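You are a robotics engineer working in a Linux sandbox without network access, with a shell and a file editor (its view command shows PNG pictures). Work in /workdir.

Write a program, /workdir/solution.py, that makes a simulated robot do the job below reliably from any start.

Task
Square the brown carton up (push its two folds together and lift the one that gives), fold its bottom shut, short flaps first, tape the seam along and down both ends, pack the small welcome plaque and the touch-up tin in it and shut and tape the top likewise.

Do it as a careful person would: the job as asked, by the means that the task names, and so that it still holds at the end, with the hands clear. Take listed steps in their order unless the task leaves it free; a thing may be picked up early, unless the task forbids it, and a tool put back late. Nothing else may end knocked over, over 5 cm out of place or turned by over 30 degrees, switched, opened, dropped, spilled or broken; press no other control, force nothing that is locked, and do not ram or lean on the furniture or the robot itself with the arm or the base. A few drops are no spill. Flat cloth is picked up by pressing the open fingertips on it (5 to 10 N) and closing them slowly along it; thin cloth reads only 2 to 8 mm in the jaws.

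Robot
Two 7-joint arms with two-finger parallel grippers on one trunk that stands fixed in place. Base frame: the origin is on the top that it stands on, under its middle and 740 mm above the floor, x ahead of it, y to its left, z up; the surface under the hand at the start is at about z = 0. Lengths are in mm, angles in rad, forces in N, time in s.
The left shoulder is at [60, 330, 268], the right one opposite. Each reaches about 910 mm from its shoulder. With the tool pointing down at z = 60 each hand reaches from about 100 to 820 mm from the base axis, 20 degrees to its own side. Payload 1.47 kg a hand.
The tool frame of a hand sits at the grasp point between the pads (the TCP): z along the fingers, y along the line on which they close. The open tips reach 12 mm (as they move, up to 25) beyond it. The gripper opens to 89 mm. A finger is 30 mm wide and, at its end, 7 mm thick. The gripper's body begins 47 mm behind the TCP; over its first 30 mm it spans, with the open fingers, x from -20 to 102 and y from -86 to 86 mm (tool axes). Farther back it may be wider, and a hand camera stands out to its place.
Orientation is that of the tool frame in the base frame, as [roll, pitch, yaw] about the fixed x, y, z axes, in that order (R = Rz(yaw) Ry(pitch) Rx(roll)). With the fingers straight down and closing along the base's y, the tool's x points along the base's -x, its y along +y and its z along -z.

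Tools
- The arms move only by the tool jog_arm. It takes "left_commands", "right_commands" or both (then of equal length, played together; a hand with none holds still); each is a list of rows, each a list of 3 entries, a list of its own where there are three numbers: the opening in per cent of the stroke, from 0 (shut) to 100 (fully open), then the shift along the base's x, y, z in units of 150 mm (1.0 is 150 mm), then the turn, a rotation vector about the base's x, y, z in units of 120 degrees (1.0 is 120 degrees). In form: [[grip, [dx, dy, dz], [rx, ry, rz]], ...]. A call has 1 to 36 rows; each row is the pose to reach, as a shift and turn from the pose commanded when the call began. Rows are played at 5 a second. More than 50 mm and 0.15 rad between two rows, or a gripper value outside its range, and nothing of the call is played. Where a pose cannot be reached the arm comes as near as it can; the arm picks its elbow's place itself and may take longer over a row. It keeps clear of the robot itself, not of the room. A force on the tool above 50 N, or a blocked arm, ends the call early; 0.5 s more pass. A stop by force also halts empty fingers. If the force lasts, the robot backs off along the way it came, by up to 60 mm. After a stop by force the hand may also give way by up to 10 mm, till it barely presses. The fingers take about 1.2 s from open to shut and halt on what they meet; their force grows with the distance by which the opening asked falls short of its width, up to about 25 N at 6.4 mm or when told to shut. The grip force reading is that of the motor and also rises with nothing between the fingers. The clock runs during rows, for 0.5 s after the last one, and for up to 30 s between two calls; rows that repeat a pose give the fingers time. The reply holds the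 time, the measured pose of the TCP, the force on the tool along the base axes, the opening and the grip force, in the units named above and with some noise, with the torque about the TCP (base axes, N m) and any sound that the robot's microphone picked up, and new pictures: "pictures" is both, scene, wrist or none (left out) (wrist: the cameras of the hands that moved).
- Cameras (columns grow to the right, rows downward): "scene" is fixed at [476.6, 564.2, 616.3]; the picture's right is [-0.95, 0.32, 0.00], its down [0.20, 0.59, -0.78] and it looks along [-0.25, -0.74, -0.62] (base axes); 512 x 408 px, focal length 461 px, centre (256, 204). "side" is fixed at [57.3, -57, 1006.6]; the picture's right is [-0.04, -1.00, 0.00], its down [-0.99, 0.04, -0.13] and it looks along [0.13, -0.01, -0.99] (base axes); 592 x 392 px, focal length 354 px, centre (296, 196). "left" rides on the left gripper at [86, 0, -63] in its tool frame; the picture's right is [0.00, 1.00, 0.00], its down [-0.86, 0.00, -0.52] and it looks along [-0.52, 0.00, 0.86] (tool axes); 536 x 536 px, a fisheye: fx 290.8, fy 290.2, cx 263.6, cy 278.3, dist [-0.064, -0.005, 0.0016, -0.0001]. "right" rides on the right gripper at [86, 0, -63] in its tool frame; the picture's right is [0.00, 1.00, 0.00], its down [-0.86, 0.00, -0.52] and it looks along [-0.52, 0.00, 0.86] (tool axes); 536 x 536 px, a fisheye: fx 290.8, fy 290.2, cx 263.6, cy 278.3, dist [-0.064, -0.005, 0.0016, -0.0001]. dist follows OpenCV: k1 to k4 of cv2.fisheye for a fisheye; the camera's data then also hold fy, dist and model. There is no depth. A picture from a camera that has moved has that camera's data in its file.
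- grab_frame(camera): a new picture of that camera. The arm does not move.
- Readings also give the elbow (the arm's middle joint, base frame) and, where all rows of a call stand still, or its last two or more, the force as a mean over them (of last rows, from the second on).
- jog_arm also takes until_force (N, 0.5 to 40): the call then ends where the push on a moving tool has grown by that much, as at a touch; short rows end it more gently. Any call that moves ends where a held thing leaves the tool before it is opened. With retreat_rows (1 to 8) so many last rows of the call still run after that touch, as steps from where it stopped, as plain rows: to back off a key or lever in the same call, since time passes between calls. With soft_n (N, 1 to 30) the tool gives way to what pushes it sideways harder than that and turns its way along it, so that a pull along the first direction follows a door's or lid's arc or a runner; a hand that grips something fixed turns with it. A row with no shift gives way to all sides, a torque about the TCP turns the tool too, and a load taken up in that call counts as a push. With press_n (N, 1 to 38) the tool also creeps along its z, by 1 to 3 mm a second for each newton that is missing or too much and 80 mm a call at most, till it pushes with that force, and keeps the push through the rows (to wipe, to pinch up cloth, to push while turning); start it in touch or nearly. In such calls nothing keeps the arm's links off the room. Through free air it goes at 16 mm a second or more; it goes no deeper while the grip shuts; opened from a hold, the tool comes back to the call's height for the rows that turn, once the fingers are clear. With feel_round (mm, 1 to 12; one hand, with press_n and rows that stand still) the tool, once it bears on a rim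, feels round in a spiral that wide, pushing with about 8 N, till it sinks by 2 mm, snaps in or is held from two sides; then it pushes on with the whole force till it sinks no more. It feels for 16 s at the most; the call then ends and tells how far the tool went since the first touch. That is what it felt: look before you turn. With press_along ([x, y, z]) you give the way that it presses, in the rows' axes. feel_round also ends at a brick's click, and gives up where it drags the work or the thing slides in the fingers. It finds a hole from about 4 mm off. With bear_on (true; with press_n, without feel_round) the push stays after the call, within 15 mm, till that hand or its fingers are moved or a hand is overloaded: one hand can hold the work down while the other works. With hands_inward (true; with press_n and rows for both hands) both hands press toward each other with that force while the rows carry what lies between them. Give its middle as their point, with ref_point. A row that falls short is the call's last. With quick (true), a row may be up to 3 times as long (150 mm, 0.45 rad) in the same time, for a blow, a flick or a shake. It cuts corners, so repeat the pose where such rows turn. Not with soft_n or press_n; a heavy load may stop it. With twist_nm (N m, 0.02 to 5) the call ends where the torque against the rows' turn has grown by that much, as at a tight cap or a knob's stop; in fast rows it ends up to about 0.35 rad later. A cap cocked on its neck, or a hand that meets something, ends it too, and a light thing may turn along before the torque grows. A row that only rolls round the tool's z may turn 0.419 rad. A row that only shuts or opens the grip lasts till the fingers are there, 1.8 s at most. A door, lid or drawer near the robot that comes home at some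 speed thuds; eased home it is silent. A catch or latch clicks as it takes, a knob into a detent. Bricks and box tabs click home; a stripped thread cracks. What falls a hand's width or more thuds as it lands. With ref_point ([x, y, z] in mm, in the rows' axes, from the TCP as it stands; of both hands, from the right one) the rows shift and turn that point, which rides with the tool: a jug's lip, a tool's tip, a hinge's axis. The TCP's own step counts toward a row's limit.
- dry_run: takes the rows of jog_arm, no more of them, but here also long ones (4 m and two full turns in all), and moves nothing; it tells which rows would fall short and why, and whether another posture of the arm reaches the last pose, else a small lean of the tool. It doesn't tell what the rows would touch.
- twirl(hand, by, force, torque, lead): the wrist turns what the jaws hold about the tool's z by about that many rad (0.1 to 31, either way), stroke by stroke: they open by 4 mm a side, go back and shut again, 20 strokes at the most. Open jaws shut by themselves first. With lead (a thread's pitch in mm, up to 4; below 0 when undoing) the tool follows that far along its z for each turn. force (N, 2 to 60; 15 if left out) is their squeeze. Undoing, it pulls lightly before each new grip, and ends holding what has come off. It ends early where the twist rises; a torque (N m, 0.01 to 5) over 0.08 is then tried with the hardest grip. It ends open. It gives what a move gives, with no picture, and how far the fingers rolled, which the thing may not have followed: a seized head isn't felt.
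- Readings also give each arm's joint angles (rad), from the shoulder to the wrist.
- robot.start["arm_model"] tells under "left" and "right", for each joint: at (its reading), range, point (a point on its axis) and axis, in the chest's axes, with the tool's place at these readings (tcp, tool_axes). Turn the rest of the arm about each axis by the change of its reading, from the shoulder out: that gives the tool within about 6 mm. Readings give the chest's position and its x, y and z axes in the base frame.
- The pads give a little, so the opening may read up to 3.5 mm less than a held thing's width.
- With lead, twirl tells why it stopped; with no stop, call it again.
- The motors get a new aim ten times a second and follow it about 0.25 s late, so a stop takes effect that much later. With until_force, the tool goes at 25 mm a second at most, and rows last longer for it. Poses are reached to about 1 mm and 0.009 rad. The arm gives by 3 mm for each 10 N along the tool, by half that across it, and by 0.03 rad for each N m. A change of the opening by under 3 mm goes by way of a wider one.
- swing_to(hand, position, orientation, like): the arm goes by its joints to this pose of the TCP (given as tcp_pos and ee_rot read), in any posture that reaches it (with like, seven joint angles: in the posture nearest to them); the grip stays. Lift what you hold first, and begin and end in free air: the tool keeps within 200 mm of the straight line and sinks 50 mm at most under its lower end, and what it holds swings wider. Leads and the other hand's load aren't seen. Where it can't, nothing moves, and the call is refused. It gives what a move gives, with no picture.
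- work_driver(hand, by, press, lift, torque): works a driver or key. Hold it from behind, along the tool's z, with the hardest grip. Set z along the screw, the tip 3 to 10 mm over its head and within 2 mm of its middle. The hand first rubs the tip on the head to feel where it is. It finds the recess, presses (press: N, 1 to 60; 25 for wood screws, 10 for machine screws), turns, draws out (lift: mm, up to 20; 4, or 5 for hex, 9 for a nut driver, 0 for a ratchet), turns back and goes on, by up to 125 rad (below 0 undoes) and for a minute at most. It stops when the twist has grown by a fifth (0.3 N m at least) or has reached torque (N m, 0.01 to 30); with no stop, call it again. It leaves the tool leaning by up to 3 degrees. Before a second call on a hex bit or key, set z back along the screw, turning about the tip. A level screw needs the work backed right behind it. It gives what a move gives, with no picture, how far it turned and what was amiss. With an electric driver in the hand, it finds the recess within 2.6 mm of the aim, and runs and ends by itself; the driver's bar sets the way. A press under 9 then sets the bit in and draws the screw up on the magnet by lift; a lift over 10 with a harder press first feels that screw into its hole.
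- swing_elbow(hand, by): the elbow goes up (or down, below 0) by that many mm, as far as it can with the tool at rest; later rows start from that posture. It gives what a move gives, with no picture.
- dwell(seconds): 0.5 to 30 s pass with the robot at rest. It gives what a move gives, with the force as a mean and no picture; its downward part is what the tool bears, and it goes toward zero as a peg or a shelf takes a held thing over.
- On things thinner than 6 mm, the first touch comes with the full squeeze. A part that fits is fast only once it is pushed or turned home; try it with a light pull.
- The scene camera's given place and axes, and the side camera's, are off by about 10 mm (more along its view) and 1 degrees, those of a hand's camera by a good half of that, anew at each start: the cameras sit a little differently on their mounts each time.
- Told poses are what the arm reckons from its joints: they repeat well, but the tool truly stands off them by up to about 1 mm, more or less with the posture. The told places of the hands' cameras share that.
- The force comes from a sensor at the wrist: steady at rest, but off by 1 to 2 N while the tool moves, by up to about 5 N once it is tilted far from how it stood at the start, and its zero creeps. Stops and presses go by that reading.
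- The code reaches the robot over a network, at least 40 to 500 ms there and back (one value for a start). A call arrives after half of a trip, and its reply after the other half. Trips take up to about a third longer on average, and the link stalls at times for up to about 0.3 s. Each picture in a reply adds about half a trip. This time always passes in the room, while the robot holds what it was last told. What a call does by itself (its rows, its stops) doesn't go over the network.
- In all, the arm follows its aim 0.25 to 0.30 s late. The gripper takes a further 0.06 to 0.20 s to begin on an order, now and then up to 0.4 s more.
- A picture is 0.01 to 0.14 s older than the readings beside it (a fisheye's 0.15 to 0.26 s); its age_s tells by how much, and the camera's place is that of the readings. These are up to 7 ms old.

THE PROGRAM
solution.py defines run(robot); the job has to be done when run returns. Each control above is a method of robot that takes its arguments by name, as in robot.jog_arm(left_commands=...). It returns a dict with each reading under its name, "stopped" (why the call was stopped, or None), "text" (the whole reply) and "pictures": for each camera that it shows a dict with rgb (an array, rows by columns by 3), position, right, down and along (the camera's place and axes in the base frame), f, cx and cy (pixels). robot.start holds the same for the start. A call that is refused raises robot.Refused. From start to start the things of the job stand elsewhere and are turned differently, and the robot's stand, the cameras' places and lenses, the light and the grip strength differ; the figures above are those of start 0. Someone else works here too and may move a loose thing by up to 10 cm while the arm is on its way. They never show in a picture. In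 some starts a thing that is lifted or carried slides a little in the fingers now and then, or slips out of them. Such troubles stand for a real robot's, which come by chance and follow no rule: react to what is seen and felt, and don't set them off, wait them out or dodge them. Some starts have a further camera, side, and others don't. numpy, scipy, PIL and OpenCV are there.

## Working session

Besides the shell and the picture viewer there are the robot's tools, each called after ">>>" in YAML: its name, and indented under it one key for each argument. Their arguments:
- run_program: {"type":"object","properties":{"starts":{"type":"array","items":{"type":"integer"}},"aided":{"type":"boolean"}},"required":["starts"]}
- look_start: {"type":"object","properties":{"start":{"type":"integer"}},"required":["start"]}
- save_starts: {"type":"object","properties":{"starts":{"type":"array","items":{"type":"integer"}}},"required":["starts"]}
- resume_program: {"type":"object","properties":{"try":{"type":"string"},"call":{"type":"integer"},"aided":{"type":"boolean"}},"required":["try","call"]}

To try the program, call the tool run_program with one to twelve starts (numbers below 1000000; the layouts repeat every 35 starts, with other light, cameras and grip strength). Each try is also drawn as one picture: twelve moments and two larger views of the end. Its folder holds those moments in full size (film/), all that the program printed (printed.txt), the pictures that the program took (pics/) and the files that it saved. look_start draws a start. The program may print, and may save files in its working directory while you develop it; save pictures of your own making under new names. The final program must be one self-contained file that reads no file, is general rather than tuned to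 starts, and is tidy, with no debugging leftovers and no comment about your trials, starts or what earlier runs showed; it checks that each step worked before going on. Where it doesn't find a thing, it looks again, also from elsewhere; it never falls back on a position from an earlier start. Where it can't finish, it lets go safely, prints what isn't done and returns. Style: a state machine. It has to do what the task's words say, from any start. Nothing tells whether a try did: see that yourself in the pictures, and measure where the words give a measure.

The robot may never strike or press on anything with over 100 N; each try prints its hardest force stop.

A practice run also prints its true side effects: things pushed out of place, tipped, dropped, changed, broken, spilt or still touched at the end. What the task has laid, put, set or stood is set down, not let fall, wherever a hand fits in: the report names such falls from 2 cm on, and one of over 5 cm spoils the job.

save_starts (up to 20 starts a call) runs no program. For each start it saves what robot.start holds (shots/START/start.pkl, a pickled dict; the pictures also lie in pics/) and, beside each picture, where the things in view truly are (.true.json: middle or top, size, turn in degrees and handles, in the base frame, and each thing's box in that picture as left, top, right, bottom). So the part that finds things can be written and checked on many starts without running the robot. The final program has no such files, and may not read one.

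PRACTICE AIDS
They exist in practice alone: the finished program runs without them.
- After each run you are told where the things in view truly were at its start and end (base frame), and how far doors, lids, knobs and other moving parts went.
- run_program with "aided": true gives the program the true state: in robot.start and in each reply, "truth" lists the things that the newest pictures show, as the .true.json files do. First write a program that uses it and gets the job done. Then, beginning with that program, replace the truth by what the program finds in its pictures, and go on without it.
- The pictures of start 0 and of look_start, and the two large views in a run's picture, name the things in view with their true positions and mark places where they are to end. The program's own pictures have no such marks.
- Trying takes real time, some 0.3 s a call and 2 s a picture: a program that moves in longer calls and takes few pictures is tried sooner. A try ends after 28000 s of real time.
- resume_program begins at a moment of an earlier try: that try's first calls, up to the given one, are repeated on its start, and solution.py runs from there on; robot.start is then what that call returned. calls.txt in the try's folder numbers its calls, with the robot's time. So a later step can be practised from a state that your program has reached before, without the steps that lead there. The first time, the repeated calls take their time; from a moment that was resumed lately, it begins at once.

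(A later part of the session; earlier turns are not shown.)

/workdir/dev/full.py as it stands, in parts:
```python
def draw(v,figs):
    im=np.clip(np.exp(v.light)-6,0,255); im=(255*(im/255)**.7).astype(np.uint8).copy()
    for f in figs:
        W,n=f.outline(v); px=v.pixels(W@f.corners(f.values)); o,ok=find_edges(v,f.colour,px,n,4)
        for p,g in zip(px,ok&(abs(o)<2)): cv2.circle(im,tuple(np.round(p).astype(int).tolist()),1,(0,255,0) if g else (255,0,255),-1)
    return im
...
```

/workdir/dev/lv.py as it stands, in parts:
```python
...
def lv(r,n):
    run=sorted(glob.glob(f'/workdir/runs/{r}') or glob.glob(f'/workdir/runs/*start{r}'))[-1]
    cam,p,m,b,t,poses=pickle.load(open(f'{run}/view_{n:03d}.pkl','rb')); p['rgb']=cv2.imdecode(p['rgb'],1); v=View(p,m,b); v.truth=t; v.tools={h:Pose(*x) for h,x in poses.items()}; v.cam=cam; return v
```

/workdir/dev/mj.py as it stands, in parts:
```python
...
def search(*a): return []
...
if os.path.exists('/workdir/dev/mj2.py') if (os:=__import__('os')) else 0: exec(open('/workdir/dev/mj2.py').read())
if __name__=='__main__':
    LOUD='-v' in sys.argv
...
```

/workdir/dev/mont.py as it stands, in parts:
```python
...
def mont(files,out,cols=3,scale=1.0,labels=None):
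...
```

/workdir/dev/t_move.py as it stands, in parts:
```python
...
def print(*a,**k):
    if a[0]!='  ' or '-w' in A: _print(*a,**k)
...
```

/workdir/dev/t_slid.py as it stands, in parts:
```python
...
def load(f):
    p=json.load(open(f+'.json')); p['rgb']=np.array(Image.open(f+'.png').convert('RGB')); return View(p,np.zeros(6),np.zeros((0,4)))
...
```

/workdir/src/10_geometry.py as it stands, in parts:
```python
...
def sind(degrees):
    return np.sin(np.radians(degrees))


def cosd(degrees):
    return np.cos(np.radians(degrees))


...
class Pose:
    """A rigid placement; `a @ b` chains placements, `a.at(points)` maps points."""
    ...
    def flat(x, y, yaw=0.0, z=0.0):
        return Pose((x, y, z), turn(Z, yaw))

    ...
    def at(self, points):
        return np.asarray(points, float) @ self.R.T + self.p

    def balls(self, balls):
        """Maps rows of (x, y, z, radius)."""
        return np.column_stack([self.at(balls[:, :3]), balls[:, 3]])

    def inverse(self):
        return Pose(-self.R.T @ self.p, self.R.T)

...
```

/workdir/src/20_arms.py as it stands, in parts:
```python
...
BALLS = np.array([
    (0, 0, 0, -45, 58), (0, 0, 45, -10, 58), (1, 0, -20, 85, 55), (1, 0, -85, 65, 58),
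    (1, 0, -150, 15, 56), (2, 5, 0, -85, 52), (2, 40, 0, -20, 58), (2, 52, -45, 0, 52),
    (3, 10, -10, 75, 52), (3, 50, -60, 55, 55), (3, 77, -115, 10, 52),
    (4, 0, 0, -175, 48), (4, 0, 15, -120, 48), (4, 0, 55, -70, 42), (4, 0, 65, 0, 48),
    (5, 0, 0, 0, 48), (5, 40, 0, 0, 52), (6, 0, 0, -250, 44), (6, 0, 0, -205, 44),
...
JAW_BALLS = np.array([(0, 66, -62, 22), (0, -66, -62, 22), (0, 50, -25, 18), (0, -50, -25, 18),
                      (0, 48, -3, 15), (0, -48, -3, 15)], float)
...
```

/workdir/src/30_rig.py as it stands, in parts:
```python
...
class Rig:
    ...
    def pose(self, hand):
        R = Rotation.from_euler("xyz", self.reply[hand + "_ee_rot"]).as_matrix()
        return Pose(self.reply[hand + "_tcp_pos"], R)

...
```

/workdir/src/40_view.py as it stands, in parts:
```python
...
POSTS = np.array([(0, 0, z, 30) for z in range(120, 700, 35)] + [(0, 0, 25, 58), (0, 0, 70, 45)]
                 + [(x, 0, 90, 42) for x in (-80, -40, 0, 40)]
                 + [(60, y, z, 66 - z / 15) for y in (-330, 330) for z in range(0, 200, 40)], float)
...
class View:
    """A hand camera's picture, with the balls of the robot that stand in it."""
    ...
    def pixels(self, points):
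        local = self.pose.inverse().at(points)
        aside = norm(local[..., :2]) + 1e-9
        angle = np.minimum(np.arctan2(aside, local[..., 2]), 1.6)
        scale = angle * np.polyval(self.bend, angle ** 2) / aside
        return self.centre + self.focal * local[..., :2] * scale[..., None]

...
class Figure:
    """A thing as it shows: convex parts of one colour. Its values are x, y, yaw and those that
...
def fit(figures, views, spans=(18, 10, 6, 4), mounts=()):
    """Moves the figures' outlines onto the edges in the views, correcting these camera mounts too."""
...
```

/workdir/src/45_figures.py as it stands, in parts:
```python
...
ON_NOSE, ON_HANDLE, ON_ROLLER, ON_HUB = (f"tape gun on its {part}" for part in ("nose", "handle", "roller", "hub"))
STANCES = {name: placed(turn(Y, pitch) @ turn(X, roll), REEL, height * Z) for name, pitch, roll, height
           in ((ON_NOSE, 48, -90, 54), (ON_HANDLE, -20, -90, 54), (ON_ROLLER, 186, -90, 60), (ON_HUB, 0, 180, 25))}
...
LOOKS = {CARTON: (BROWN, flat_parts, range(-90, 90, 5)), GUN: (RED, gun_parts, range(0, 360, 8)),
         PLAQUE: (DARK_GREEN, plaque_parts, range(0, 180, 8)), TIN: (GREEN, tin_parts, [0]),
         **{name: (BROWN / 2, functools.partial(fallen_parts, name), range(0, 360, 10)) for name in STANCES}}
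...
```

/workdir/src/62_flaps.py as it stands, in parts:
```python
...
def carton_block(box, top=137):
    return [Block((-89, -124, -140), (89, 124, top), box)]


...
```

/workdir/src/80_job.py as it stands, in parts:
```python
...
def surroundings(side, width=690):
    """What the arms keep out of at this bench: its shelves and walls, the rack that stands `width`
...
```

View /tmp/b.png

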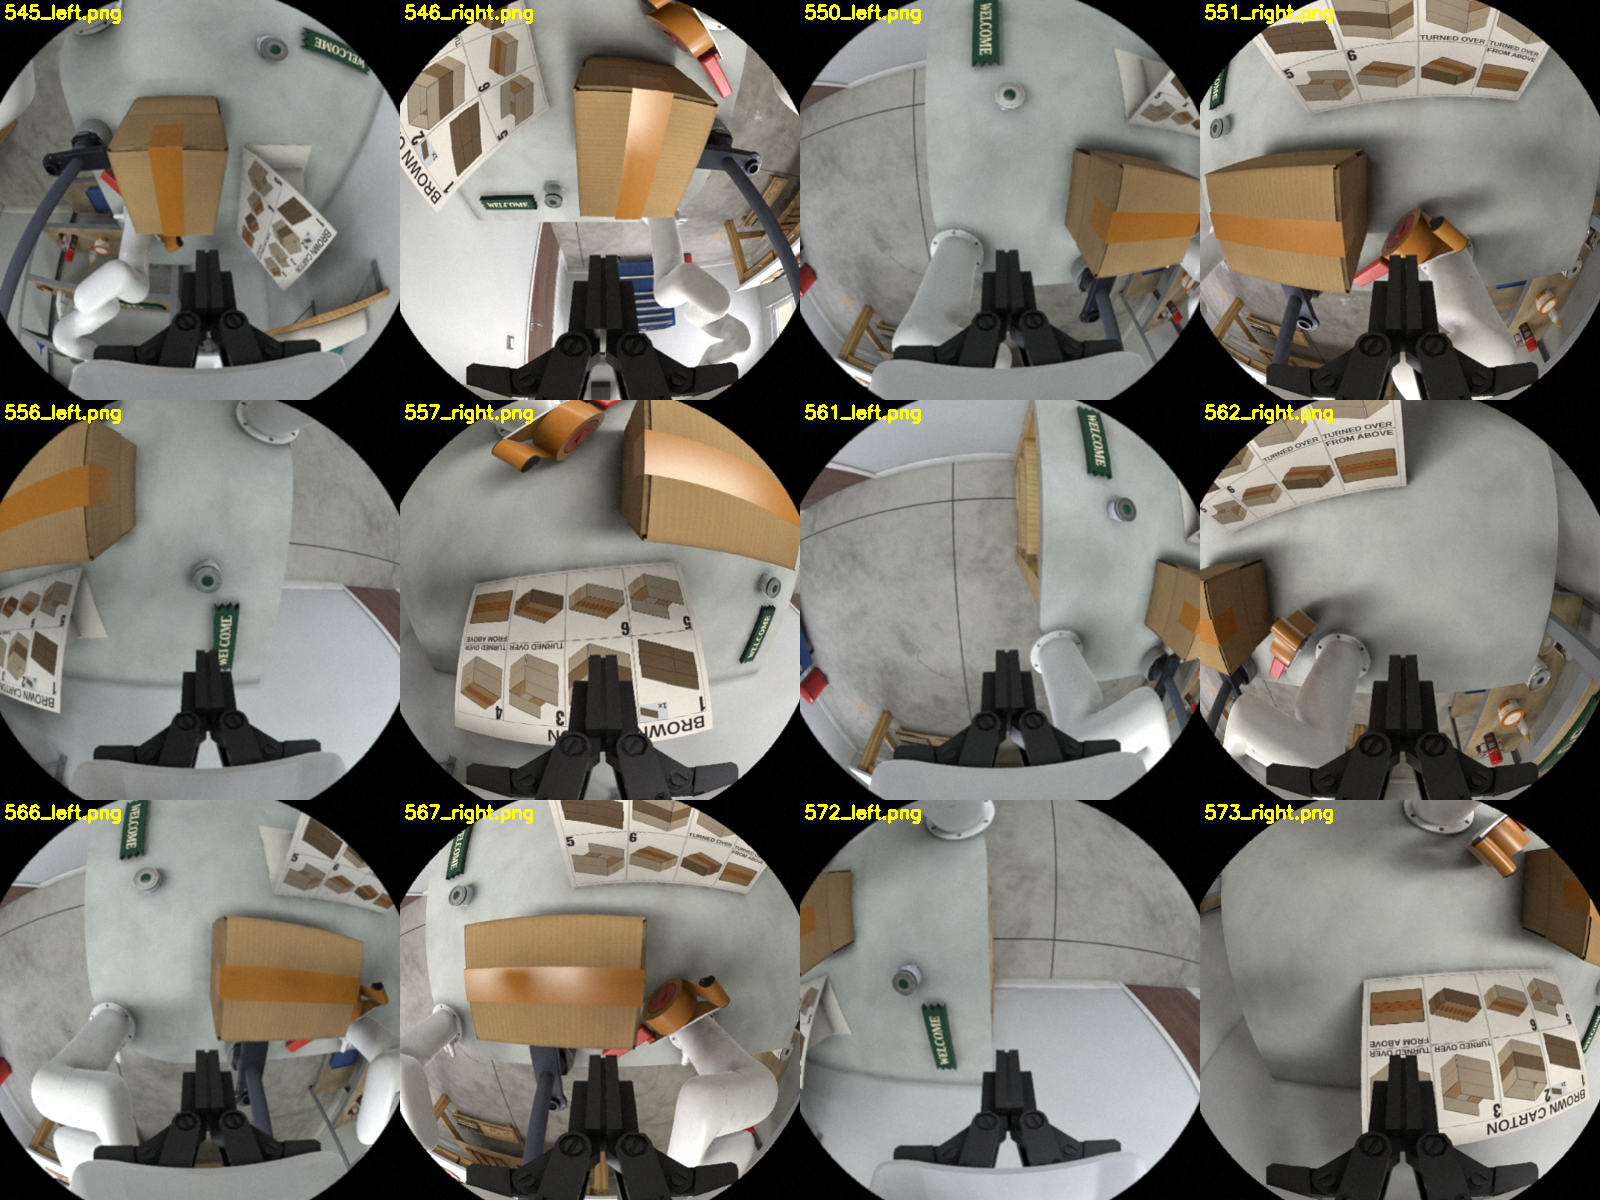

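```bash
cd /workdir && cat src/40_view.py; cat dev/off.py dev/t_fall2.py dev/lv.py
```

```text
# ---------------------------------------------------------------- pictures

POSTS = np.array([(0, 0, z, 30) for z in range(120, 700, 35)] + [(0, 0, 25, 58), (0, 0, 70, 45)]
                 + [(x, 0, 90, 42) for x in (-80, -40, 0, 40)]
                 + [(60, y, z, 66 - z / 15) for y in (-330, 330) for z in range(0, 200, 40)], float)
MOUNT_DOUBT = vec(6, 6, 6, 0.01, 0.01, 0.01)        # how far a hand camera may sit off its told place


class View:
    """A hand camera's picture, with the balls of the robot that stand in it."""

    def __init__(self, picture, mount, balls):
        rgb = np.asarray(picture["rgb"], np.float32)
        self.mount, self.light = mount, np.log(cv2.GaussianBlur(rgb, (0, 0), 0.7) + 6)
        self.told = Pose(picture["position"], np.column_stack([picture[k] for k in ("right", "down", "along")]))
        self.centre, self.focal = vec(picture["cx"], picture["cy"]), vec(picture["f"], picture["fy"])
        self.bend = np.append(picture["dist"][::-1], 1)
        self.balls = balls[norm(balls[:, :3] - self.told.p) > balls[:, 3] + 15]

    @property
    def pose(self):
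        return self.told @ Pose(self.mount[:3], Rotation.from_rotvec(self.mount[3:]).as_matrix())

    def pixels(self, points):
        local = self.pose.inverse().at(points)
        aside = norm(local[..., :2]) + 1e-9
        angle = np.minimum(np.arctan2(aside, local[..., 2]), 1.6)
        scale = angle * np.polyval(self.bend, angle ** 2) / aside
        return self.centre + self.focal * local[..., :2] * scale[..., None]

    def holds(self, pixels):
        size = vec(*self.light.shape[1::-1])
        return (np.abs(pixels - size / 2) < size / 2 - 4).all(-1) & (norm((pixels - self.centre) / self.focal) < 0.98)

    def sees(self, points):
        rays, centres = points - self.pose.p, self.balls[:, :3] - self.pose.p
        nearest = np.clip(unit(rays) @ centres.T, 0, norm(rays)[..., None])
        miss = norm(centres) ** 2 - 2 * nearest * (unit(rays) @ centres.T) + nearest ** 2
        return self.holds(self.pixels(points)) & (miss > self.balls[:, 3] ** 2).all(-1)

    def tint(self, colour, pixels):
        """How strongly these pixels show a colour, given as weights of log red, green and blue."""
        return ndimage.map_coordinates(self.light @ colour, np.moveaxis(pixels, -1, 0)[::-1], order=1, mode="nearest")


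def cuboid(corner, opposite):
    return np.stack(np.meshgrid(*zip(corner, opposite)), -1).reshape(-1, 3).astype(float)


def disc(x, y, z, radius):
    return np.array([(x + radius * cosd(a), y + radius * sind(a), z) for a in range(0, 360, 15)])


def bounds(parts):
    return np.vstack(parts).min(0), np.vstack(parts).max(0)


class Figure:
    """A thing as it shows: convex parts of one colour. Its values are x, y, yaw and those that
    `build` makes the parts from; `doubt` tells how far off each may be."""

    def __init__(self, colour, build, pose=Pose(), values=(), doubt=()):
        self.colour, self.build = colour, build
        self.values, self.doubt = vec(*pose.p[:2], pose.yaw, *values), vec(40, 40, 15, *doubt)
        self.match = self.seen = 0.0

    def placement(self, values):
        return Pose.flat(*values[:3])

    @property
    def pose(self):
        return self.placement(self.values)

    def corners(self, values):
        return self.placement(values).at(np.vstack(self.build(*values[3:])))

    def outline(self, view):
        """Visible points of the outline as weights of the corners, and their normals in the picture,
        a pixel long or, close by, as long as a mm and a half."""
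        corners = self.corners(self.values)
        rays = (corners - view.pose.p) @ axes(corners.mean(0) - view.pose.p, view.pose.R[:, 0])
        flat = (300 * rays[:, :2] / np.maximum(rays[:, 2:], 1)).astype(np.float32)
        firsts = np.cumsum([0] + [len(part) for part in self.build(*self.values[3:])])
        rims = [first + cv2.convexHull(flat[first:last], returnPoints=False)[:, 0]
                for first, last in zip(firsts, firsts[1:])]
        weights, tangents, pick = [], [], np.eye(len(corners))
        for rim in rims:
            for a, b in zip(rim, np.roll(rim, -1)):
                count = int(norm(flat[b] - flat[a]) / 6 + 0.8)
                for share in (np.arange(count) + 0.5) / max(count, 1):
                    weight = pick[a] + share * (pick[b] - pick[a])
                    x, y, depth = weight @ rays
                    beside = 300 * vec(x, y) / depth + 3 * unit(flat[b] - flat[a])[::-1] * (1, -1)
                    if all(cv2.pointPolygonTest(flat[other], beside, True) < -2 for other in rims):
                        weights.append(weight)
                        tangents.append(unit(corners[b] - corners[a]))
        weights = np.reshape(weights, (-1, len(corners)))
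        points = weights @ corners
        shown = view.sees(points)
        ahead = view.pixels(points + np.reshape(tangents, (-1, 3))) - view.pixels(points)
        normals = unit(ahead)[:, ::-1] * (1, -1) * np.maximum(1, 450 / norm(points - view.pose.p))[:, None]
        return weights[shown], normals[shown]


class HeldFigure(Figure):
    """A thing between the fingers. Its values are how far it has slid along the pads and turned in them."""

    def __init__(self, colour, build, grasp):
        super().__init__(colour, build)
        self.tool, self.grasp, self.doubt = Pose(), grasp, vec(15, 15, 20)

    def placement(self, values):
        return self.tool @ Pose((values[0], 0, values[1]), turn(Y, values[2])) @ self.grasp.inverse()


def find_edges(view, colour, pixels, normals, span):
    """How far along each normal the colour ends, and whether it does."""
    steps = np.arange(-span - 4, span + 4.1, 0.25)
    probes = pixels[:, None] + steps[:, None] * normals[:, None]
    fall = -14 * ndimage.gaussian_filter1d(view.tint(colour, probes), 4, order=1) * view.holds(probes)
    peak = (fall == ndimage.maximum_filter1d(fall, 9)) & (fall > 0.25) & (np.abs(steps) <= span)
    best = (peak * np.minimum(fall, 0.7) * np.exp(-0.7 * (steps / span) ** 2)).argmax(1)
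    return steps[best], peak.any(1)


def fit(figures, views, spans=(18, 10, 6, 4), mounts=()):
    """Moves the figures' outlines onto the edges in the views, correcting these camera mounts too."""
    unknowns = [(figure.values, figure.values.copy(), figure.doubt) for figure in figures]
    unknowns += [(mount, np.zeros(6), MOUNT_DOUBT) for mount in mounts]

    def outline_pixels():
        corners = {figure: figure.corners(figure.values) for figure in figures}
        return [view.pixels(weights @ corners[figure]) for figure, view, weights, _ in outlines]

    for span in spans:
        outlines = [(figure, view, *figure.outline(view)) for figure in figures for view in views]
        pixels = outline_pixels()
        offsets, found = map(np.concatenate, zip(*[find_edges(view, figure.colour, some, normals, span)
                                                   for (figure, view, _, normals), some in zip(outlines, pixels)]))
        pixels, normals, slopes = np.vstack(pixels), np.vstack([outline[3] for outline in outlines]), []
        for values, _, doubt in unknowns:
            for nudge in np.diag(doubt / 100):
                values += nudge
                slopes.append(100 * ((np.vstack(outline_pixels()) - pixels) * normals).sum(1) / norm(normals) ** 2)
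                values -= nudge
        slopes, left = np.array(slopes), offsets
        strain = np.concatenate([(values - expected) / doubt for values, expected, doubt in unknowns])
        for scale in np.geomspace(span, span / 5, 6):
            trust = 0.3 * found / (1 + (left / scale) ** 2)
            step = np.linalg.solve(slopes * trust @ slopes.T + np.eye(len(slopes)), slopes * trust @ offsets - strain)
            left = offsets - step @ slopes
        for values, _, doubt in unknowns:
            values += step[:len(values)] * doubt
            step = step[len(values):]
    for figure in figures:
        own = np.concatenate([np.full(len(weights), other is figure) for other, _, weights, _ in outlines])
        figure.seen = own.sum()
        figure.match = (own & found & (np.abs(left) < 2)).sum() / max(own.sum(), 1)


CELL = 4
GROUND = np.stack(np.meshgrid(np.arange(-360, 700, CELL), np.arange(-780, 780, CELL), [0], indexing="ij"), -1)[:, :, 0]


def likeness(part, colour, views, yaws):
    """For each yaw and place, how well a part stands out there in the views laid over each other on its level."""
    points = GROUND + (part[:, 2].max() + part[:, 2].mean()) / 2 * Z
    shown = sights = np.zeros(points.shape[:2])
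    for view in views:
        seen, tint = view.sees(points), view.tint(colour, view.pixels(points))
        if seen.any():
            shown, sights = shown + seen * np.clip(tint - np.median(tint[seen]), 0, 1), sights + seen
    shown = np.float32(shown / (sights + 0.5))
    half, scores = int(norm(part[:, :2]).max() / CELL) + 8, []
    for yaw in yaws:
        inside = np.zeros((2 * half + 1,) * 2, np.float32)
        cells = np.round((part @ turn(Z, yaw).T)[:, 1::-1] / CELL + half).astype(np.int32)
        cv2.fillConvexPoly(inside, cv2.convexHull(cells), 1)
        around = np.float32(np.abs(ndimage.distance_transform_edt(1 - inside) - 3.5) < 2)
        scores.append(cv2.filter2D(shown, -1, inside / inside.sum() - around / around.sum()))
    return scores


def search(figure, views, yaws, taken, count=5):
    """The likeliest poses of a thing on the table."""
    scores = np.mean([likeness(part, figure.colour, views, yaws) for part in figure.build()], 0)
    best, poses = np.max(scores, 0), []
    for block in taken:
        best[block.distance(GROUND) < 15] = 0
    for _ in range(count):
        cell = np.unravel_index(best.argmax(), best.shape)
        if best[cell] > 0.12:
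            poses.append(Pose.flat(*GROUND[cell][:2], yaws[np.argmax([score[cell] for score in scores])]))
            poses[-1].score = best[cell]  # DEV
        best[norm(GROUND - GROUND[cell]) < 60] = 0
    return poses


import glob,time,sys
for f in sorted(glob.glob('/workdir/src/[1-8]*.py')): exec(open(f).read())
exec(open('/workdir/dev/room.py').read())
np.set_printoptions(precision=2,suppress=True,linewidth=200)
HOME=vec(0.5,-0.5,0,2.2,0,1.4,-1)
def check(tag,hand,poses,extra=JAW_BALLS,other=None,side=1,now=HOME):
    sp=Space(hand,extra,other,sum(room(side).values(),[])); sp.report=None
    t=time.time(); S=sp.postures(poses,now); print(tag,hand,len(S),sp.report and [tuple(float(x) for x in r) for r in sp.report],S[0][1] if S else '',round(time.time()-t,1)); return S
exec(open('/workdir/dev/lv.py').read())
ims=[]
for r,ns,name,pose in (('055_start1076',[248,253,258],ON_NOSE,(183,-346,-84)),('056_start4',[62,67,72],'tape gun on its handle',(220,-352,-77)),('056_start3',[65,75,85],ON_NOSE,(123,-483,-114))):
    vs=[lv(r,n) for n in ns]; c,p,y=LOOKS[name]
    if '4' in r[-1]: p0=p; p=lambda: [x+9*Z for x in p0()]
    f=Figure(c,p,Pose.flat(*pose)); fit([f],vs); print(f.values,f.match,(f.pose@STANCES[name]).at((0,0,29)))
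    for v in vs:
        im=draw(v,[f]); x,y=np.clip(v.pixels(f.pose.at((0,0,70))),120,416).astype(int); ims.append(Image.fromarray(im[y-120:y+120,x-120:x+120]))
mont(ims,'/tmp/a.png',3,1.7,['']*9)
exec(open('/workdir/dev/off.py').read())
import pickle; sys.path.insert(0,'/workdir/dev')
from mont import *
exec(open('/workdir/dev/full.py').read().split('TRUE=')[0])
def lv(r,n):
    run=sorted(glob.glob(f'/workdir/runs/{r}') or glob.glob(f'/workdir/runs/*start{r}'))[-1]
    cam,p,m,b,t,poses=pickle.load(open(f'{run}/view_{n:03d}.pkl','rb')); p['rgb']=cv2.imdecode(p['rgb'],1); v=View(p,m,b); v.truth=t; v.tools={h:Pose(*x) for h,x in poses.items()}; v.cam=cam; return v
```

```bash
cd /workdir && cat src/30_rig.py
```

```text
# ---------------------------------------------------------------- moving the robot

class Rig:
    """The robot's controls in terms of poses, with what has to be kept clear of."""

    def __init__(self, robot):
        self.robot, self.reply = robot, robot.start
        self.aim = {hand: self.pose(hand) for hand in HANDS}
        self.grip = {hand: min(100.0, self.width(hand) / 0.888) for hand in HANDS}
        self.load = {hand: NO_LOAD for hand in HANDS}
        self.mounts = {hand: np.zeros(6) for hand in HANDS}
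        self.blocks, self.voids = {}, []
        self.sounds = []
        self.random = np.random.default_rng(1)

    def note(self, reply):
        self.reply = reply
        for told in reply["text"].splitlines():
            if told.startswith("heard:"):
                self.sounds += [sound.strip() for sound in told[6:].split(",")]

    def pose(self, hand):
        R = Rotation.from_euler("xyz", self.reply[hand + "_ee_rot"]).as_matrix()
        return Pose(self.reply[hand + "_tcp_pos"], R)

    def joints(self, hand):
        return vec(*self.reply[hand + "_joint angles"])

    def width(self, hand):
        return self.reply[hand + "_gripper_width"]

    def force(self, hand):
        return vec(*self.reply.get(hand + "_mean force", self.reply[hand + "_force"]))

    def picture(self, camera):
        balls = [POSTS]
        for hand in HANDS:
            centres, radii, _ = arm_balls(hand, self.joints(hand), self.tool_balls(hand))
            balls.append(np.delete(np.column_stack([centres[0], radii]), [len(BALLS) - 2, len(BALLS) - 1], 0))
        return View(self.robot.grab_frame(camera=camera)["pictures"][camera], self.mounts[camera], np.vstack(balls))

    def look(self, *hands):
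        self.rest()
        return [self.picture(hand) for hand in hands]

    def look_from(self, poses):
        self.travel_both({hand: [pose] for hand, pose in poses.items()})
        return self.look(*poses)

    def tool_balls(self, hand):
        jaws = JAW_BALLS * vec(1, 0.3 + 0.007 * self.grip[hand], 1, 1)
        return np.vstack([jaws, self.load[hand]])

    def space(self, hand, ignore=(), alone=False):
        other = OTHER[hand]
        centres, radii, _ = arm_balls(other, self.joints(other), self.tool_balls(other))
        blocks = [block for name, some in self.blocks.items() if name not in ignore for block in some]
        return Space(hand, self.tool_balls(hand), None if alone else (centres, radii), blocks)

    def merely_let_go(self):
        """Whether the last call ended only because an empty hand left what it was touching."""
        return any(f"({hand} hand): the held thing left" in self.reply["text"] and not len(self.load[hand])
                   for hand in HANDS)

    def jog(self, paths, **options):
        """One call with a row for each pose; tells whether the hands got to the last."""
        starts = dict(self.aim)
        rows = {hand + "_commands": [[float(self.grip[hand]), ((pose.p - starts[hand].p) / 150).tolist(),
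                                      (rotvec(pose.R @ starts[hand].R.T) / np.radians(120)).tolist()]
                                     for pose in path] for hand, path in paths.items()}
        self.note(self.robot.jog_arm(**rows, **options))
        self.aim.update({hand: path[-1] for hand, path in paths.items()})
        astray = [hand for hand in HANDS if self.reply["stopped"]
                  or np.any(np.array(self.aim[hand].gap(self.pose(hand))) > (16, 0.12))]
        for hand in astray:
            self.aim[hand] = now = self.pose(hand)
            if hand in paths and "on the row's line" in self.reply["text"]:
                way = [pose for a, b in zip([starts[hand]] + paths[hand], paths[hand])
                       for pose in line(a, b, 0.3, 0.003)]
                self.aim[hand] = min(way, key=lambda pose: np.dot(pose.gap(now), (1, 20)))
        return not astray

    def play(self, paths, grips=None, **options):
        """Plays equally long lists of poses, one a hand; tells whether they ran to their end."""
        self.grip.update(grips or {})
        while all(paths.values()):
            lead = max(len(line(self.aim[hand], path[0], 45, 0.145)) for hand, path in paths.items())
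            paths = {hand: [self.aim[hand].toward(path[0], k / lead) for k in range(1, lead)] + path
                     for hand, path in paths.items()}
            played = 36
            if not self.jog({hand: path[:played] for hand, path in paths.items()}, **options):
                if not self.merely_let_go():
                    return False
                row = re.search(r"in row (\d+)", self.reply["text"])
                played = int(row[1]) - 1 if row else min(36, *map(len, paths.values())) - 1
            paths = {hand: path[played:] for hand, path in paths.items()}
        return True

    def move(self, hand, *poses, step=35.0, grip=None, **options):
        """One hand goes straight from pose to pose."""
        path = [self.aim[hand]]
        for pose in poses:
            path += line(path[-1], pose, step)
        return self.play({hand: path[1:]}, None if grip is None else {hand: grip}, **options)

    def move_both(self, poses, step=35.0, grips=None, **options):
        count = max(len(line(self.aim[hand], pose, step)) for hand, pose in poses.items())
        return self.play({hand: [self.aim[hand].toward(pose, k / count) for k in range(1, count + 1)]
                          for hand, pose in poses.items()}, grips, **options)

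    def shift(self, hand, by, **options):
        return self.move(hand, self.aim[hand].shifted(by), **options)

    def set_grip(self, hand, opening):
        self.play({hand: [self.aim[hand]]}, {hand: opening})

    def set_grips(self, left, right):
        if (left, right) != (self.grip[LEFT], self.grip[RIGHT]):
            self.move_both(self.aim, grips={LEFT: left, RIGHT: right})

    def bear(self, hand, along, force, zero, farthest=14):
        """Edges on until the hand pushes with this force; tells whether it does."""
        gone = 0
        for _ in range(10):
            lack = force + (self.force(hand) - zero) @ along
            if abs(lack) < 0.15 * force:
                return True
            step = np.clip(lack / 3, -5, 5)
            gone += step
            if gone > farthest:
                break
            self.shift(hand, step * along, step=2.5)
        return False

    def rest(self, seconds=0.5):
        self.note(self.robot.dwell(seconds=seconds))

    def swing(self, hand, q):
        """Goes straight in the joints to posture q; tells whether the arm took that posture.
        With the tool upturned or over the elbow, swing_to would choose another one: rows go there."""
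        start = self.joints(hand)  # DEV
        pose, elbow = tool_pose(hand, q), link_frames(hand, q)[0][0, 3]
        if pose.R[2, 2] < 0.275 and pose.p[2] < elbow[2] - 20:
            with contextlib.suppress(self.robot.Refused):
                self.note(self.robot.swing_to(hand=hand, position=pose.p.tolist(), like=q.tolist(),
                                              orientation=Rotation.from_matrix(pose.R).as_euler("xyz").tolist()))
                self.aim[hand] = pose
                if self.reply["stopped"]:
                    self.aim = {either: self.pose(either) for either in HANDS}
                    need(self.merely_let_go(), f"the {hand} arm was stopped on its way")
        if self.aim[hand] is not pose:
            log("ROWS", hand, start, q)  # DEV
            rest = [tool_pose(hand, posture) for posture in np.linspace(self.joints(hand), q, 7)[1:]]
            need(self.move(hand, *rest) or not self.reply["stopped"], f"the {hand} arm was stopped on its way")
        log("DEVIATES", hand, start, q, self.joints(hand)) if np.abs(self.joints(hand) - q).max() > 0.15 else 0  # DEV
        return np.abs(self.joints(hand) - q).max() < 0.3

    def assume(self, hand, q):
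        """Goes by a free way to posture q, keeping a load over the bench if it can; tells whether the arm got there."""
        plan = functools.partial(self.space(hand).way, self.joints(hand), q, self.random)
        way = (len(self.load[hand]) and plan(self.voids)) or plan()
        return bool(way) and all(self.swing(hand, stop) for stop in way)

    def reaches(self, hand, course, ignore, load):
        """Whether the hand could follow the course with this load if the other arm made way."""
        space = self.space(hand, ignore, alone=True)
        space.extra = np.vstack([JAW_BALLS * (1, 0.8, 1, 1), load])
        return bool(space.postures(course, self.joints(hand), 50))

    def travel(self, hand, *courses, ignore=(), alone=False, beside=None):
        """Goes by a free way to the first pose of one of the courses, in a posture that suits
        its later poses. Earlier courses are preferred. Gives the number of the one taken."""
        along, space, now = self.space(hand, ignore, alone), self.space(hand), self.joints(hand)
        if len(courses[0]) == 1 and np.all(np.array(self.aim[hand].gap(courses[0][0])) < (12, 0.05)):
            return 0
        for seeds in (40 + 60 // len(courses), 240):
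            choices = []
            for number, course in enumerate(courses):
                found = [(merit - 0.04 * number, number, q) for merit, q in along.postures(course, now, seeds, beside)]
                choices += [choice for choice in found if space.clearance(choice[2])[0] > -5][:3]
                if choices and max(choice[0] for choice in choices) > 3.4 - 0.06 * number:
                    break
            for _, number, q in sorted(choices, key=lambda choice: -choice[0])[:6]:
                if self.assume(hand, q):
                    return number
        raise NoWay(f"the {hand} arm finds no way to {courses[0][0].p.round()}")

    def travel_both(self, courses, ignore=()):
        """Each hand goes to the first pose of its course. One that is on the other's side goes first;
        one that finds no way lets the other go."""
        def go(hand):
            self.travel(hand, courses[hand], ignore=ignore, alone=True, beside=courses.get(OTHER[hand]))

        first, *second = sorted(courses, key=lambda hand: SIDE[hand] * self.aim[hand].p[1] > -60)
        try:
            go(first)
        except NoWay:
            second.append(first)
        for hand in second:
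            go(hand)
```

```bash
cd /workdir && export OMP_NUM_THREADS=1 && cat runs/081_start1123/pics/551_right.json; echo; sed -n 1,200p src/20_arms.py; grep -n "" runs/081_start1123/calls.txt | sed -n '262,300p'
```

```text
{"position": [324.6, -228.9, 418.3], "right": [-0.0035, -1.0, 0.0001], "down": [-0.9335, 0.0032, 0.3585], "along": [-0.3585, 0.0012, -0.9335], "f": 290.8, "cx": 263.6, "cy": 278.3, "fy": 290.2, "dist": [-0.064, -0.005, 0.0016, -0.0001], "model": "fisheye", "age_s": 0.227}
# ---------------------------------------------------------------- the arms' shape and reach

LOW = vec(-3.054, -2.024, -3.054, -0.052, -3.054, -1.658, -3.054)
HIGH = vec(3.054, 2.059, 3.054, 3.159, 3.054, 3.106, 3.054)
# The postures in which steps begin: upper arm and wrist not flipped, so that the ways between them are short.
USUAL = vec(-2.5, -1.75, -1.8, 1.0, -1.8, 0.4, -2.85), vec(2.5, 1.4, 1.8, 3.1, 1.8, 2.6, 2.85)
WITHDRAWN = vec(0.65, -0.7, -0.8, 1.9, -0.55, 2.0, -2.0)       # leaves the other arm the most room
LINKS = ((0, 0, 268), (-90, 0, 0), (90, 0, 293), (90, 52.5, 0),
         (90, 77.5, 342.5), (90, 0, 0), (-90, 76, 247))      # twist, length, offset
# Balls that cover an arm: link, centre in that link's frame, radius.
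BALLS = np.array([
    (0, 0, 0, -45, 58), (0, 0, 45, -10, 58), (1, 0, -20, 85, 55), (1, 0, -85, 65, 58),
    (1, 0, -150, 15, 56), (2, 5, 0, -85, 52), (2, 40, 0, -20, 58), (2, 52, -45, 0, 52),
    (3, 10, -10, 75, 52), (3, 50, -60, 55, 55), (3, 77, -115, 10, 52),
    (4, 0, 0, -175, 48), (4, 0, 15, -120, 48), (4, 0, 55, -70, 42), (4, 0, 65, 0, 48),
    (5, 0, 0, 0, 48), (5, 40, 0, 0, 52), (6, 0, 0, -250, 44), (6, 0, 0, -205, 44),
    (6, 0, 0, -160, 46), (6, 0, 22, -115, 40), (6, 0, -22, -115, 40), (6, 0, 26, -70, 34),
    (6, 0, -26, -70, 34), (6, -42, 0, -98, 27), (6, 52, 0, -103, 16), (6, 88, 0, -78, 22),
    (6, 0, 0, -20, 22), (6, 0, 0, 8, 17)], float)
JAW_BALLS = np.array([(0, 66, -62, 22), (0, -66, -62, 22), (0, 50, -25, 18), (0, -50, -25, 18),
                      (0, 48, -3, 15), (0, -48, -3, 15)], float)
NO_LOAD = np.zeros((0, 4))
CAMERA = Pose((86, 0, -63), turn(Y, -31.1))     # z: its view; x: up in its picture


def joint_signs(hand):
    """The left arm is the mirror image of the right one."""
    return vec(-SIDE[hand], 1, -SIDE[hand], -1, -SIDE[hand], 1, -SIDE[hand])


def link_frames(hand, q):
    """Origins (n, 7, 3) and axes (n, 7, 3, 3) of the links; the last is the tool."""
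    angles = np.atleast_2d(q) * joint_signs(hand) + vec(0, 0, 0, np.pi, 0, 0, 0)
    count = len(angles)
    origins, frames = np.empty((count, 7, 3)), np.empty((count, 7, 3, 3))
    p = np.tile(vec(60, 330 * SIDE[hand], 0), (count, 1))
    x, y, z = (np.tile(axis, (count, 1)) for axis in (X, Y, Z))
    cosines, sines = np.cos(angles), np.sin(angles)
    for k, (twist, length, offset) in enumerate(LINKS):
        if twist:
            y, z = (z, -y) if twist > 0 else (-z, y)
        p = p + length * x + offset * z
        c, s = cosines[:, k, None], sines[:, k, None]
        x, y = c * x + s * y, c * y - s * x
        origins[:, k] = p
        frames[:, k, :, 0], frames[:, k, :, 1], frames[:, k, :, 2] = x, y, z
    return origins, frames


def tool_pose(hand, q):
    origins, frames = link_frames(hand, q)
    return Pose(origins[0, 6], frames[0, 6])


def reach(hand, pose, q, rounds=6, ease=0.0):
    """Moves each posture in q to the tool pose; gives them and which got there."""
    q = np.atleast_2d(q).astype(float)
    for k in range(rounds + 1):
        origins, frames = link_frames(hand, q)
        error = np.hstack([(pose.p - origins[:, 6]) / 300,
                           rotvec(pose.R @ frames[:, 6].transpose(0, 2, 1))])
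        there = norm(error) < 2e-3
        if k == rounds or (there.all() and not ease):
            return q, there
        spin = frames[..., 2] * joint_signs(hand)[:, None]
        slope = np.concatenate([np.cross(spin, origins[:, 6:] - origins) / 300, spin], 2)
        jacobian = slope.transpose(0, 2, 1)
        inverse = slope @ np.linalg.inv(jacobian @ slope + 1e-3 * np.eye(6))
        step = inverse @ error[..., None]
        if ease and k < rounds - 5:
            strain = ((2 * q - HIGH - LOW) / (HIGH - LOW)) ** 5
            step -= ease * (np.eye(7) - inverse @ jacobian) @ strain[..., None]
        step = step[..., 0]
        step *= np.minimum(1, 0.5 / (np.abs(step).max(1, keepdims=True) + 1e-9))
        q = np.clip(q + step, LOW, HIGH)


def joint_room(q):
    return np.minimum(q - LOW, HIGH - q).min(-1)


def poise(hand, q):
    """How far the elbow is over the tool and the tool from being upturned: below zero, swing_to
    takes another posture than the one that is asked."""
    origins, frames = link_frames(hand, q)
    return np.column_stack([origins[:, 3, 2] - origins[:, 6, 2] - 20, 55 - 200 * frames[:, 6, 2, 2]])


def arm_balls(hand, q, extra):
    """Centres (n, m, 3), radii and links of an arm's balls with `extra` ones on its tool."""
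    balls = np.vstack([BALLS, np.column_stack([np.full(len(extra), 6), extra])])
    links = balls[:, 0].astype(int)
    if hand == "left":
        balls[np.isin(links, (0, 2, 4)), 2] *= -1
        balls[np.isin(links, (1, 3, 5)), 3] *= -1
    origins, frames = link_frames(hand, q)
    centres = origins[:, links] + np.einsum("nmij,mj->nmi", frames[:, links], balls[:, 1:4])
    return centres, balls[:, 4], links


class Block:
    """A box to keep clear of, between two corners in the frame `pose`."""

    def __init__(self, corner, opposite, pose=Pose()):
        corner, opposite = vec(*corner), vec(*opposite)
        self.to_local = (pose @ Pose((corner + opposite) / 2)).inverse()
        self.half = np.abs(opposite - corner) / 2

    def distance(self, points):
        over = np.abs(self.to_local.at(points)) - self.half
        return norm(np.maximum(over, 0)) + np.minimum(over.max(-1), 0)


MAST = [Block((-110, -32, 0), (65, 32, 118)), Block((-130, -70, 720), (45, 70, 900))]


def post_distance(points, x, y, height, radius):
    above = np.maximum(points[..., 2] - height, 0)
    return np.sqrt((points[..., 0] - x) ** 2 + (points[..., 1] - y) ** 2 + above ** 2) - radius


def ball_gaps(centres, radii, other_centres, other_radii):
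    apart = norm(centres[:, :, None] - other_centres[:, None])
    return (apart - radii[:, None] - other_radii).min((1, 2))


class Space:
    """The free space of one arm: what it carries, the other arm and the room."""

    def __init__(self, hand, extra, other, blocks):
        self.hand, self.extra, self.other, self.blocks = hand, extra, other, blocks

    def gaps(self, q):
        """For each posture, the gaps to the table, to the arm itself and to each obstacle."""
        centres, radii, links = arm_balls(self.hand, q, self.extra)
        side, number, far = SIDE[self.hand], np.arange(len(links)), links >= 4
        table = (centres[..., 2] - radii - 20 * (radii > 39))[:, links > 1].min(1)
        itself = (post_distance(centres[:, far], 60, 330 * side, 200, 58) - np.maximum(radii[far], 35)).min(1)
        for outer, inner, slack in ((number >= 13, links <= 1, 15), (number >= len(BALLS), links <= 3, 0),
                                    (links == 6, links <= 3, 15)):
            itself = np.minimum(itself, slack + ball_gaps(centres[:, outer], radii[outer],
                                                          centres[:, inner], radii[inner]))
        distances = [post_distance(centres, 0, 0, 1200, 28), post_distance(centres, 0, 0, 30, 52),
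                     post_distance(centres, 60, -330 * side, 260, 58)]
        distances += [block.distance(centres) for block in MAST + self.blocks]
        gaps = [table, itself] + [(distance - radii)[:, links > 0].min(1) for distance in distances]
        if self.other is not None:
            gaps.append(ball_gaps(centres[:, links > 1], radii[links > 1], *self.other))
        return np.column_stack(gaps)

    def clearance(self, q, border=None):
        """The least gap in each posture; past the y of `border` is the other arm's room."""
        gaps = self.gaps(q)
        least = np.minimum(gaps[:, 0] + 35, gaps[:, 1:].min(1))
        if border is None:
            return least
        centres, radii, _ = arm_balls(self.hand, q, self.extra)
        return np.minimum(least, 2 * (SIDE[self.hand] * (centres[..., 1] - border) - radii).min(1))

    def postures(self, poses, now, seeds, beside=None):
        """(merit, posture) at the first pose from which the arm follows them all, best first.
        `beside` has the poses that the other hand goes through meanwhile."""
        random = np.random.default_rng(0)
        q = np.vstack([now, now + random.normal(0, 0.5, (seeds // 4, 7)), random.uniform(*USUAL, (seeds, 7))])
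        q, there = reach(self.hand, poses[0], np.clip(q, *USUAL), rounds=25, ease=0.08)
        first = q = q[there & (np.clip(q, *USUAL) == q).all(1)]
        if not len(q):
            return []
        room, clear, haste = joint_room(q), self.clearance(q), np.zeros(len(q))
        borders = [(a.p[1] + b.p[1]) / 2 for a, b in zip(poses, beside or ())] or [-2000 * SIDE[self.hand]] * len(poses)
        for k in range(1, len(poses)):
            way = line(poses[k - 1], poses[k], 25, 0.12)
            for pose, border in zip(way, np.linspace(borders[k - 1], borders[k], len(way) + 1)[1:]):
                moved, there = reach(self.hand, pose, q)
                haste = np.maximum(haste, np.abs(moved - q).max(1))
                q = moved
                room = np.where(there, np.minimum(room, joint_room(q)), -1)
                clear = np.minimum(clear, self.clearance(q, border))
        merit = (4 * np.minimum(room, 0.4) + np.minimum(clear, 45) / 20 - 3 * np.maximum(haste - 0.2, 0)
                 - 0.15 * norm(first - now) - 0.1 * norm(first[:, [2, 4]])
                 + np.minimum(poise(self.hand, first)[:, 0] - 40, 0) / 50)
        usable = (room > 0.06) & (clear > 0) & (haste < 0.7)
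        self.report = [(round(room[k], 2), round(clear[k]), round(haste[k], 2)) for k in np.argsort(-merit)[:2]]  # DEV
        return [(merit[k], first[k]) for k in np.argsort(-merit) if usable[k]]

    def raised(self, q):
        """Postures like q with the tool lifted, or drawn back and lifted."""
        pose = tool_pose(self.hand, q)
        tries = [reach(self.hand, pose.shifted(up * Z - back * pose.R[:, 2]), q, 12)
                 for up, back in ((70, 0), (50, 50), (125, 0), (160, 20))]
        return [moved[0] for moved, there in tries if there[0]]

    def between(self, a, b, share=0.5, detour=0, noise=0):
        """A posture between a and b whose tool is between theirs in height, reach and tilt, too."""
        weights, middle = vec(1 - share, share), a + share * (b - a)
        origins, frames = link_frames(self.hand, [a, b, middle])
        out, R = (origins[:, 6] - origins[:, 0]) * (1, 1, 0), frames[2, 6]
        p = origins[0, 0] * (1, 1, 0) + unit(out[2]) * (weights @ norm(out[:2])) + weights @ origins[:2, 6, 2] * Z
        up = R @ unit(weights @ frames[:2, 6, 2] + 1e-6)
        q, there = reach(self.hand, Pose(p + detour, turn(Z, 180) @ turn(up + Z, 180) @ R), middle + noise, 12)
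262:262 489.1 s jog_arm
263:263 492.4 s jog_arm
264:264 494.8 s jog_arm
265:265 496.1 s swing_to
266:266 497.9 s swing_to
267:267 499.7 s swing_to
268:268 501.1 s jog_arm
269:269 506.8 s jog_arm
270:270 508.4 s swing_to
271:271 510.9 s swing_to
272:272 514.7 s swing_to
273:273 517.2 s swing_to
274:274 519.6 s swing_to
275:275 520.8 s dwell
276:276 520.9 s grab_frame
277:277 521.0 s grab_frame
278:278 523.5 s swing_to
279:279 525.8 s swing_to
280:280 526.8 s dwell
281:281 526.9 s grab_frame
282:282 527.0 s grab_frame
283:283 531.6 s swing_to
284:284 535.9 s swing_to
285:285 536.9 s dwell
286:286 537.0 s grab_frame
287:287 537.1 s grab_frame
288:288 558.0 s swing_to
289:289 561.0 s swing_to
290:290 562.0 s dwell
291:291 562.1 s grab_frame
292:292 562.2 s grab_frame
293:293 585.9 s swing_to
294:294 588.1 s swing_to
295:295 589.1 s dwell
296:296 589.2 s grab_frame
297:297 589.3 s grab_frame
298:298 619.2 s swing_to
299:299 622.6 s swing_to
300:300 623.6 s dwell
```

```bash
cd /workdir && export OMP_NUM_THREADS=1 && cat > dev/t_1123.py <<'E'
exec(open('/workdir/dev/lv.py').read())
import json
def jv(f):
    p=json.load(open(f.replace('.png','.json'))); p['rgb']=cv2.imread(f)[:,:,::-1].copy()
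    cam=Pose(p['position'],np.column_stack([p[k] for k in ('right','down','along')]))
    ct=Pose((86,0,-63),np.column_stack([(0,1,0),(-cosd(31.1),0,-sind(31.1)),(-sind(31.1),0,cosd(31.1))]))
    tool=cam@ct.inverse()
    b=np.vstack([POSTS,tool.balls(JAW_BALLS*(1,.3,1,1)),tool.balls(BALLS[19:-2,1:])])
    v=View(p,np.zeros(6),b); v.rgb=p['rgb']; v.cam='x'; return v
fs=sorted(glob.glob('runs/081_start1123/pics/*.png'))[-12:]
vs=[jv(f) for f in fs]
box=Pose.flat(206,-38,-2,137)
taken=carton_block(box,60)+surroundings(1)['room',1]
if __name__=='__main__':
  for name in STANCES:
    c,p,y=LOOKS[name]
    ps=search(Figure(c,p),vs,y,taken)
    for q in ps:
        f=Figure(c,p,q); fit([f],vs); print(name,q.p,q.yaw,round(q.score,2),f.values,f.seen,round(f.match,2))
  c,p,y=LOOKS[ON_HANDLE]
  f=Figure(c,p,Pose.flat(130,-240,-41)); fit([f],vs); print(f.values,f.seen,f.match)
  ims=[]
  for v in vs[1::2]:
        im=draw(v,[f]); x,y=np.clip(v.pixels(f.pose.at((0,0,70))),120,416).astype(int); ims.append(Image.fromarray(im[y-120:y+120,x-120:x+120]))
  mont(ims,'/tmp/a.png',3,2,['']*6)
E
python3 dev/t_1123.py; sed -n 200,260p src/20_arms.py
```

```text
tape gun on its nose [ 160. -316.    0.] -109.99999999999999 0.23 [ 154.85 -318.33 -108.65] 570 0.12
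tape gun on its nose [ 144. -256.    0.] 170.0 0.19 [ 125.47 -257.15  149.48] 610 0.18
tape gun on its nose [  88. -228.    0.] -50.00000000000001 0.16 [ 111.82 -241.94  -59.8 ] 645 0.14
tape gun on its nose [ 156. -376.    0.] 100.0 0.14 [ 139.1  -378.85   90.2 ] 518 0.08
tape gun on its handle [ 128. -248.    0.] -40.00000000000002 0.25 [ 119.42 -249.45  -39.06] 629 0.28
tape gun on its handle [ 160. -348.    0.] 80.0 0.19 [ 154.65 -341.72   80.65] 591 0.11
tape gun on its handle [ 176. -212.    0.] -90.00000000000001 0.13 [ 165.74 -206.16  -91.24] 857 0.1
tape gun on its handle [ 492. -544.    0.] -69.99999999999999 0.12 [ 465.24 -539.64  -85.02] 485 0.17
tape gun on its roller [ 156. -276.    0.] 80.0 0.2 [ 145.24 -286.87   79.41] 725 0.11
tape gun on its roller [ 100. -248.    0.] 130.0 0.17 [ 121.68 -250.95  141.65] 663 0.17
tape gun on its roller [ 148. -340.    0.] -90.00000000000001 0.17 [ 144.68 -354.06  -86.7 ] 624 0.08
tape gun on its hub [   0. -180.    0.] 150.0 0.18 [  -8.42 -187.55  160.71] 400 0.11
tape gun on its hub [ 140. -224.    0.] -19.999999999999993 0.16 [ 148.85 -229.93  -21.87] 428 0.12
tape gun on its hub [  84. -280.    0.] 119.99999999999999 0.15 [  87.8  -262.85  116.2 ] 411 0.09
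tape gun on its hub [ 476. -584.    0.] -69.99999999999999 0.15 [ 473.3  -592.25  -72.67] 281 0.14
tape gun on its hub [ 164. -388.    0.] -59.999999999999986 0.15 [ 170.43 -392.53  -61.4 ] 443 0.11
[ 119.15 -249.61  -39.33] 631 0.29160063391442154
        q, there = reach(self.hand, Pose(p + detour, turn(Z, 180) @ turn(up + Z, 180) @ R), middle + noise, 12)
        return q[0] if there[0] else middle

    def stops(self, a, b, depth=3):
        """Postures after a up to b, so close that the tool neither soars nor sinks between them."""
        origins, frames = link_frames(self.hand, np.linspace(a, b, 9))
        tips, ups = origins[:, 6], frames[:, 6, 2]
        bow = tips - np.linspace(tips[0], tips[-1], 9)
        if not depth or (norm(bow).max() < 110 and -30 < bow[:, 2].min() and bow[:, 2].max() < 60
                         and norm(ups - np.linspace(ups[0], ups[-1], 9)).max() < 0.45):
            return [b]
        middle = self.between(a, b)
        return self.stops(a, middle, depth - 1) + self.stops(middle, b, depth - 1)

    def load_middle(self, q):
        origins, frames = link_frames(self.hand, q)
        return origins[:, 6] + frames[:, 6] @ self.extra[len(JAW_BALLS):, :3].mean(0)

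    def way(self, start, end, random, voids=()):
        """Postures that lead from start to end by straight, free stretches, with the load over none
        of the voids; or None."""
        def margins(q):
            gaps = self.gaps(q)
            return np.column_stack([gaps - vec(80, 45, 45, *[30] * (gaps.shape[1] - 4), 55), poise(self.hand, q),
                                    *(void.distance(self.load_middle(q)) for void in voids)])

        given = margins([start, end]) - 2

        def allowed(q):
            eased = np.minimum(given[0] + 40 * norm(q - start)[:, None], given[1] + 40 * norm(q - end)[:, None])
            return (margins(q) >= np.minimum(eased, 0)).all(1)

        def free(a, b):
            stops = [a] + self.stops(a, b)
            return allowed(np.vstack([np.linspace(c, d, int(np.abs(d - c).max() / 0.06) + 2)
                                      for c, d in zip(stops, stops[1:])])).all()

        def shortened(path):
            short = [start]
            while path:
                k = next(k for k in range(len(path) - 1, -1, -1) if k == 0 or free(short[-1], path[k]))
                short += self.stops(short[-1], path[k])
                path = path[k + 1:]
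            return short

        def effort(path):
            highest = link_frames(self.hand, path)[0][:, 6, 2].max()
            return norm(np.diff(path, axis=0)).sum() + 0.3 * len(path) + highest / 100

        def detour(wide):
            return self.between(start, end, random.random(), random.normal((0, 0, 60), 60 + 100 * wide),
                                random.normal(0, 0.2 + wide, 7))

        def leap(tree, aim):
            nearest = sorted(tree, key=lambda path: norm(path[-1] - aim) + 0.3 * len(path))[:2]
            path = next((path + [aim] for path in nearest if free(path[-1], aim)), None)
            tree += [path] if path else []
            return path

        def creep(tree, aim):
            path = tree[norm(np.array([path[-1] for path in tree]) - aim).argmin()]
```

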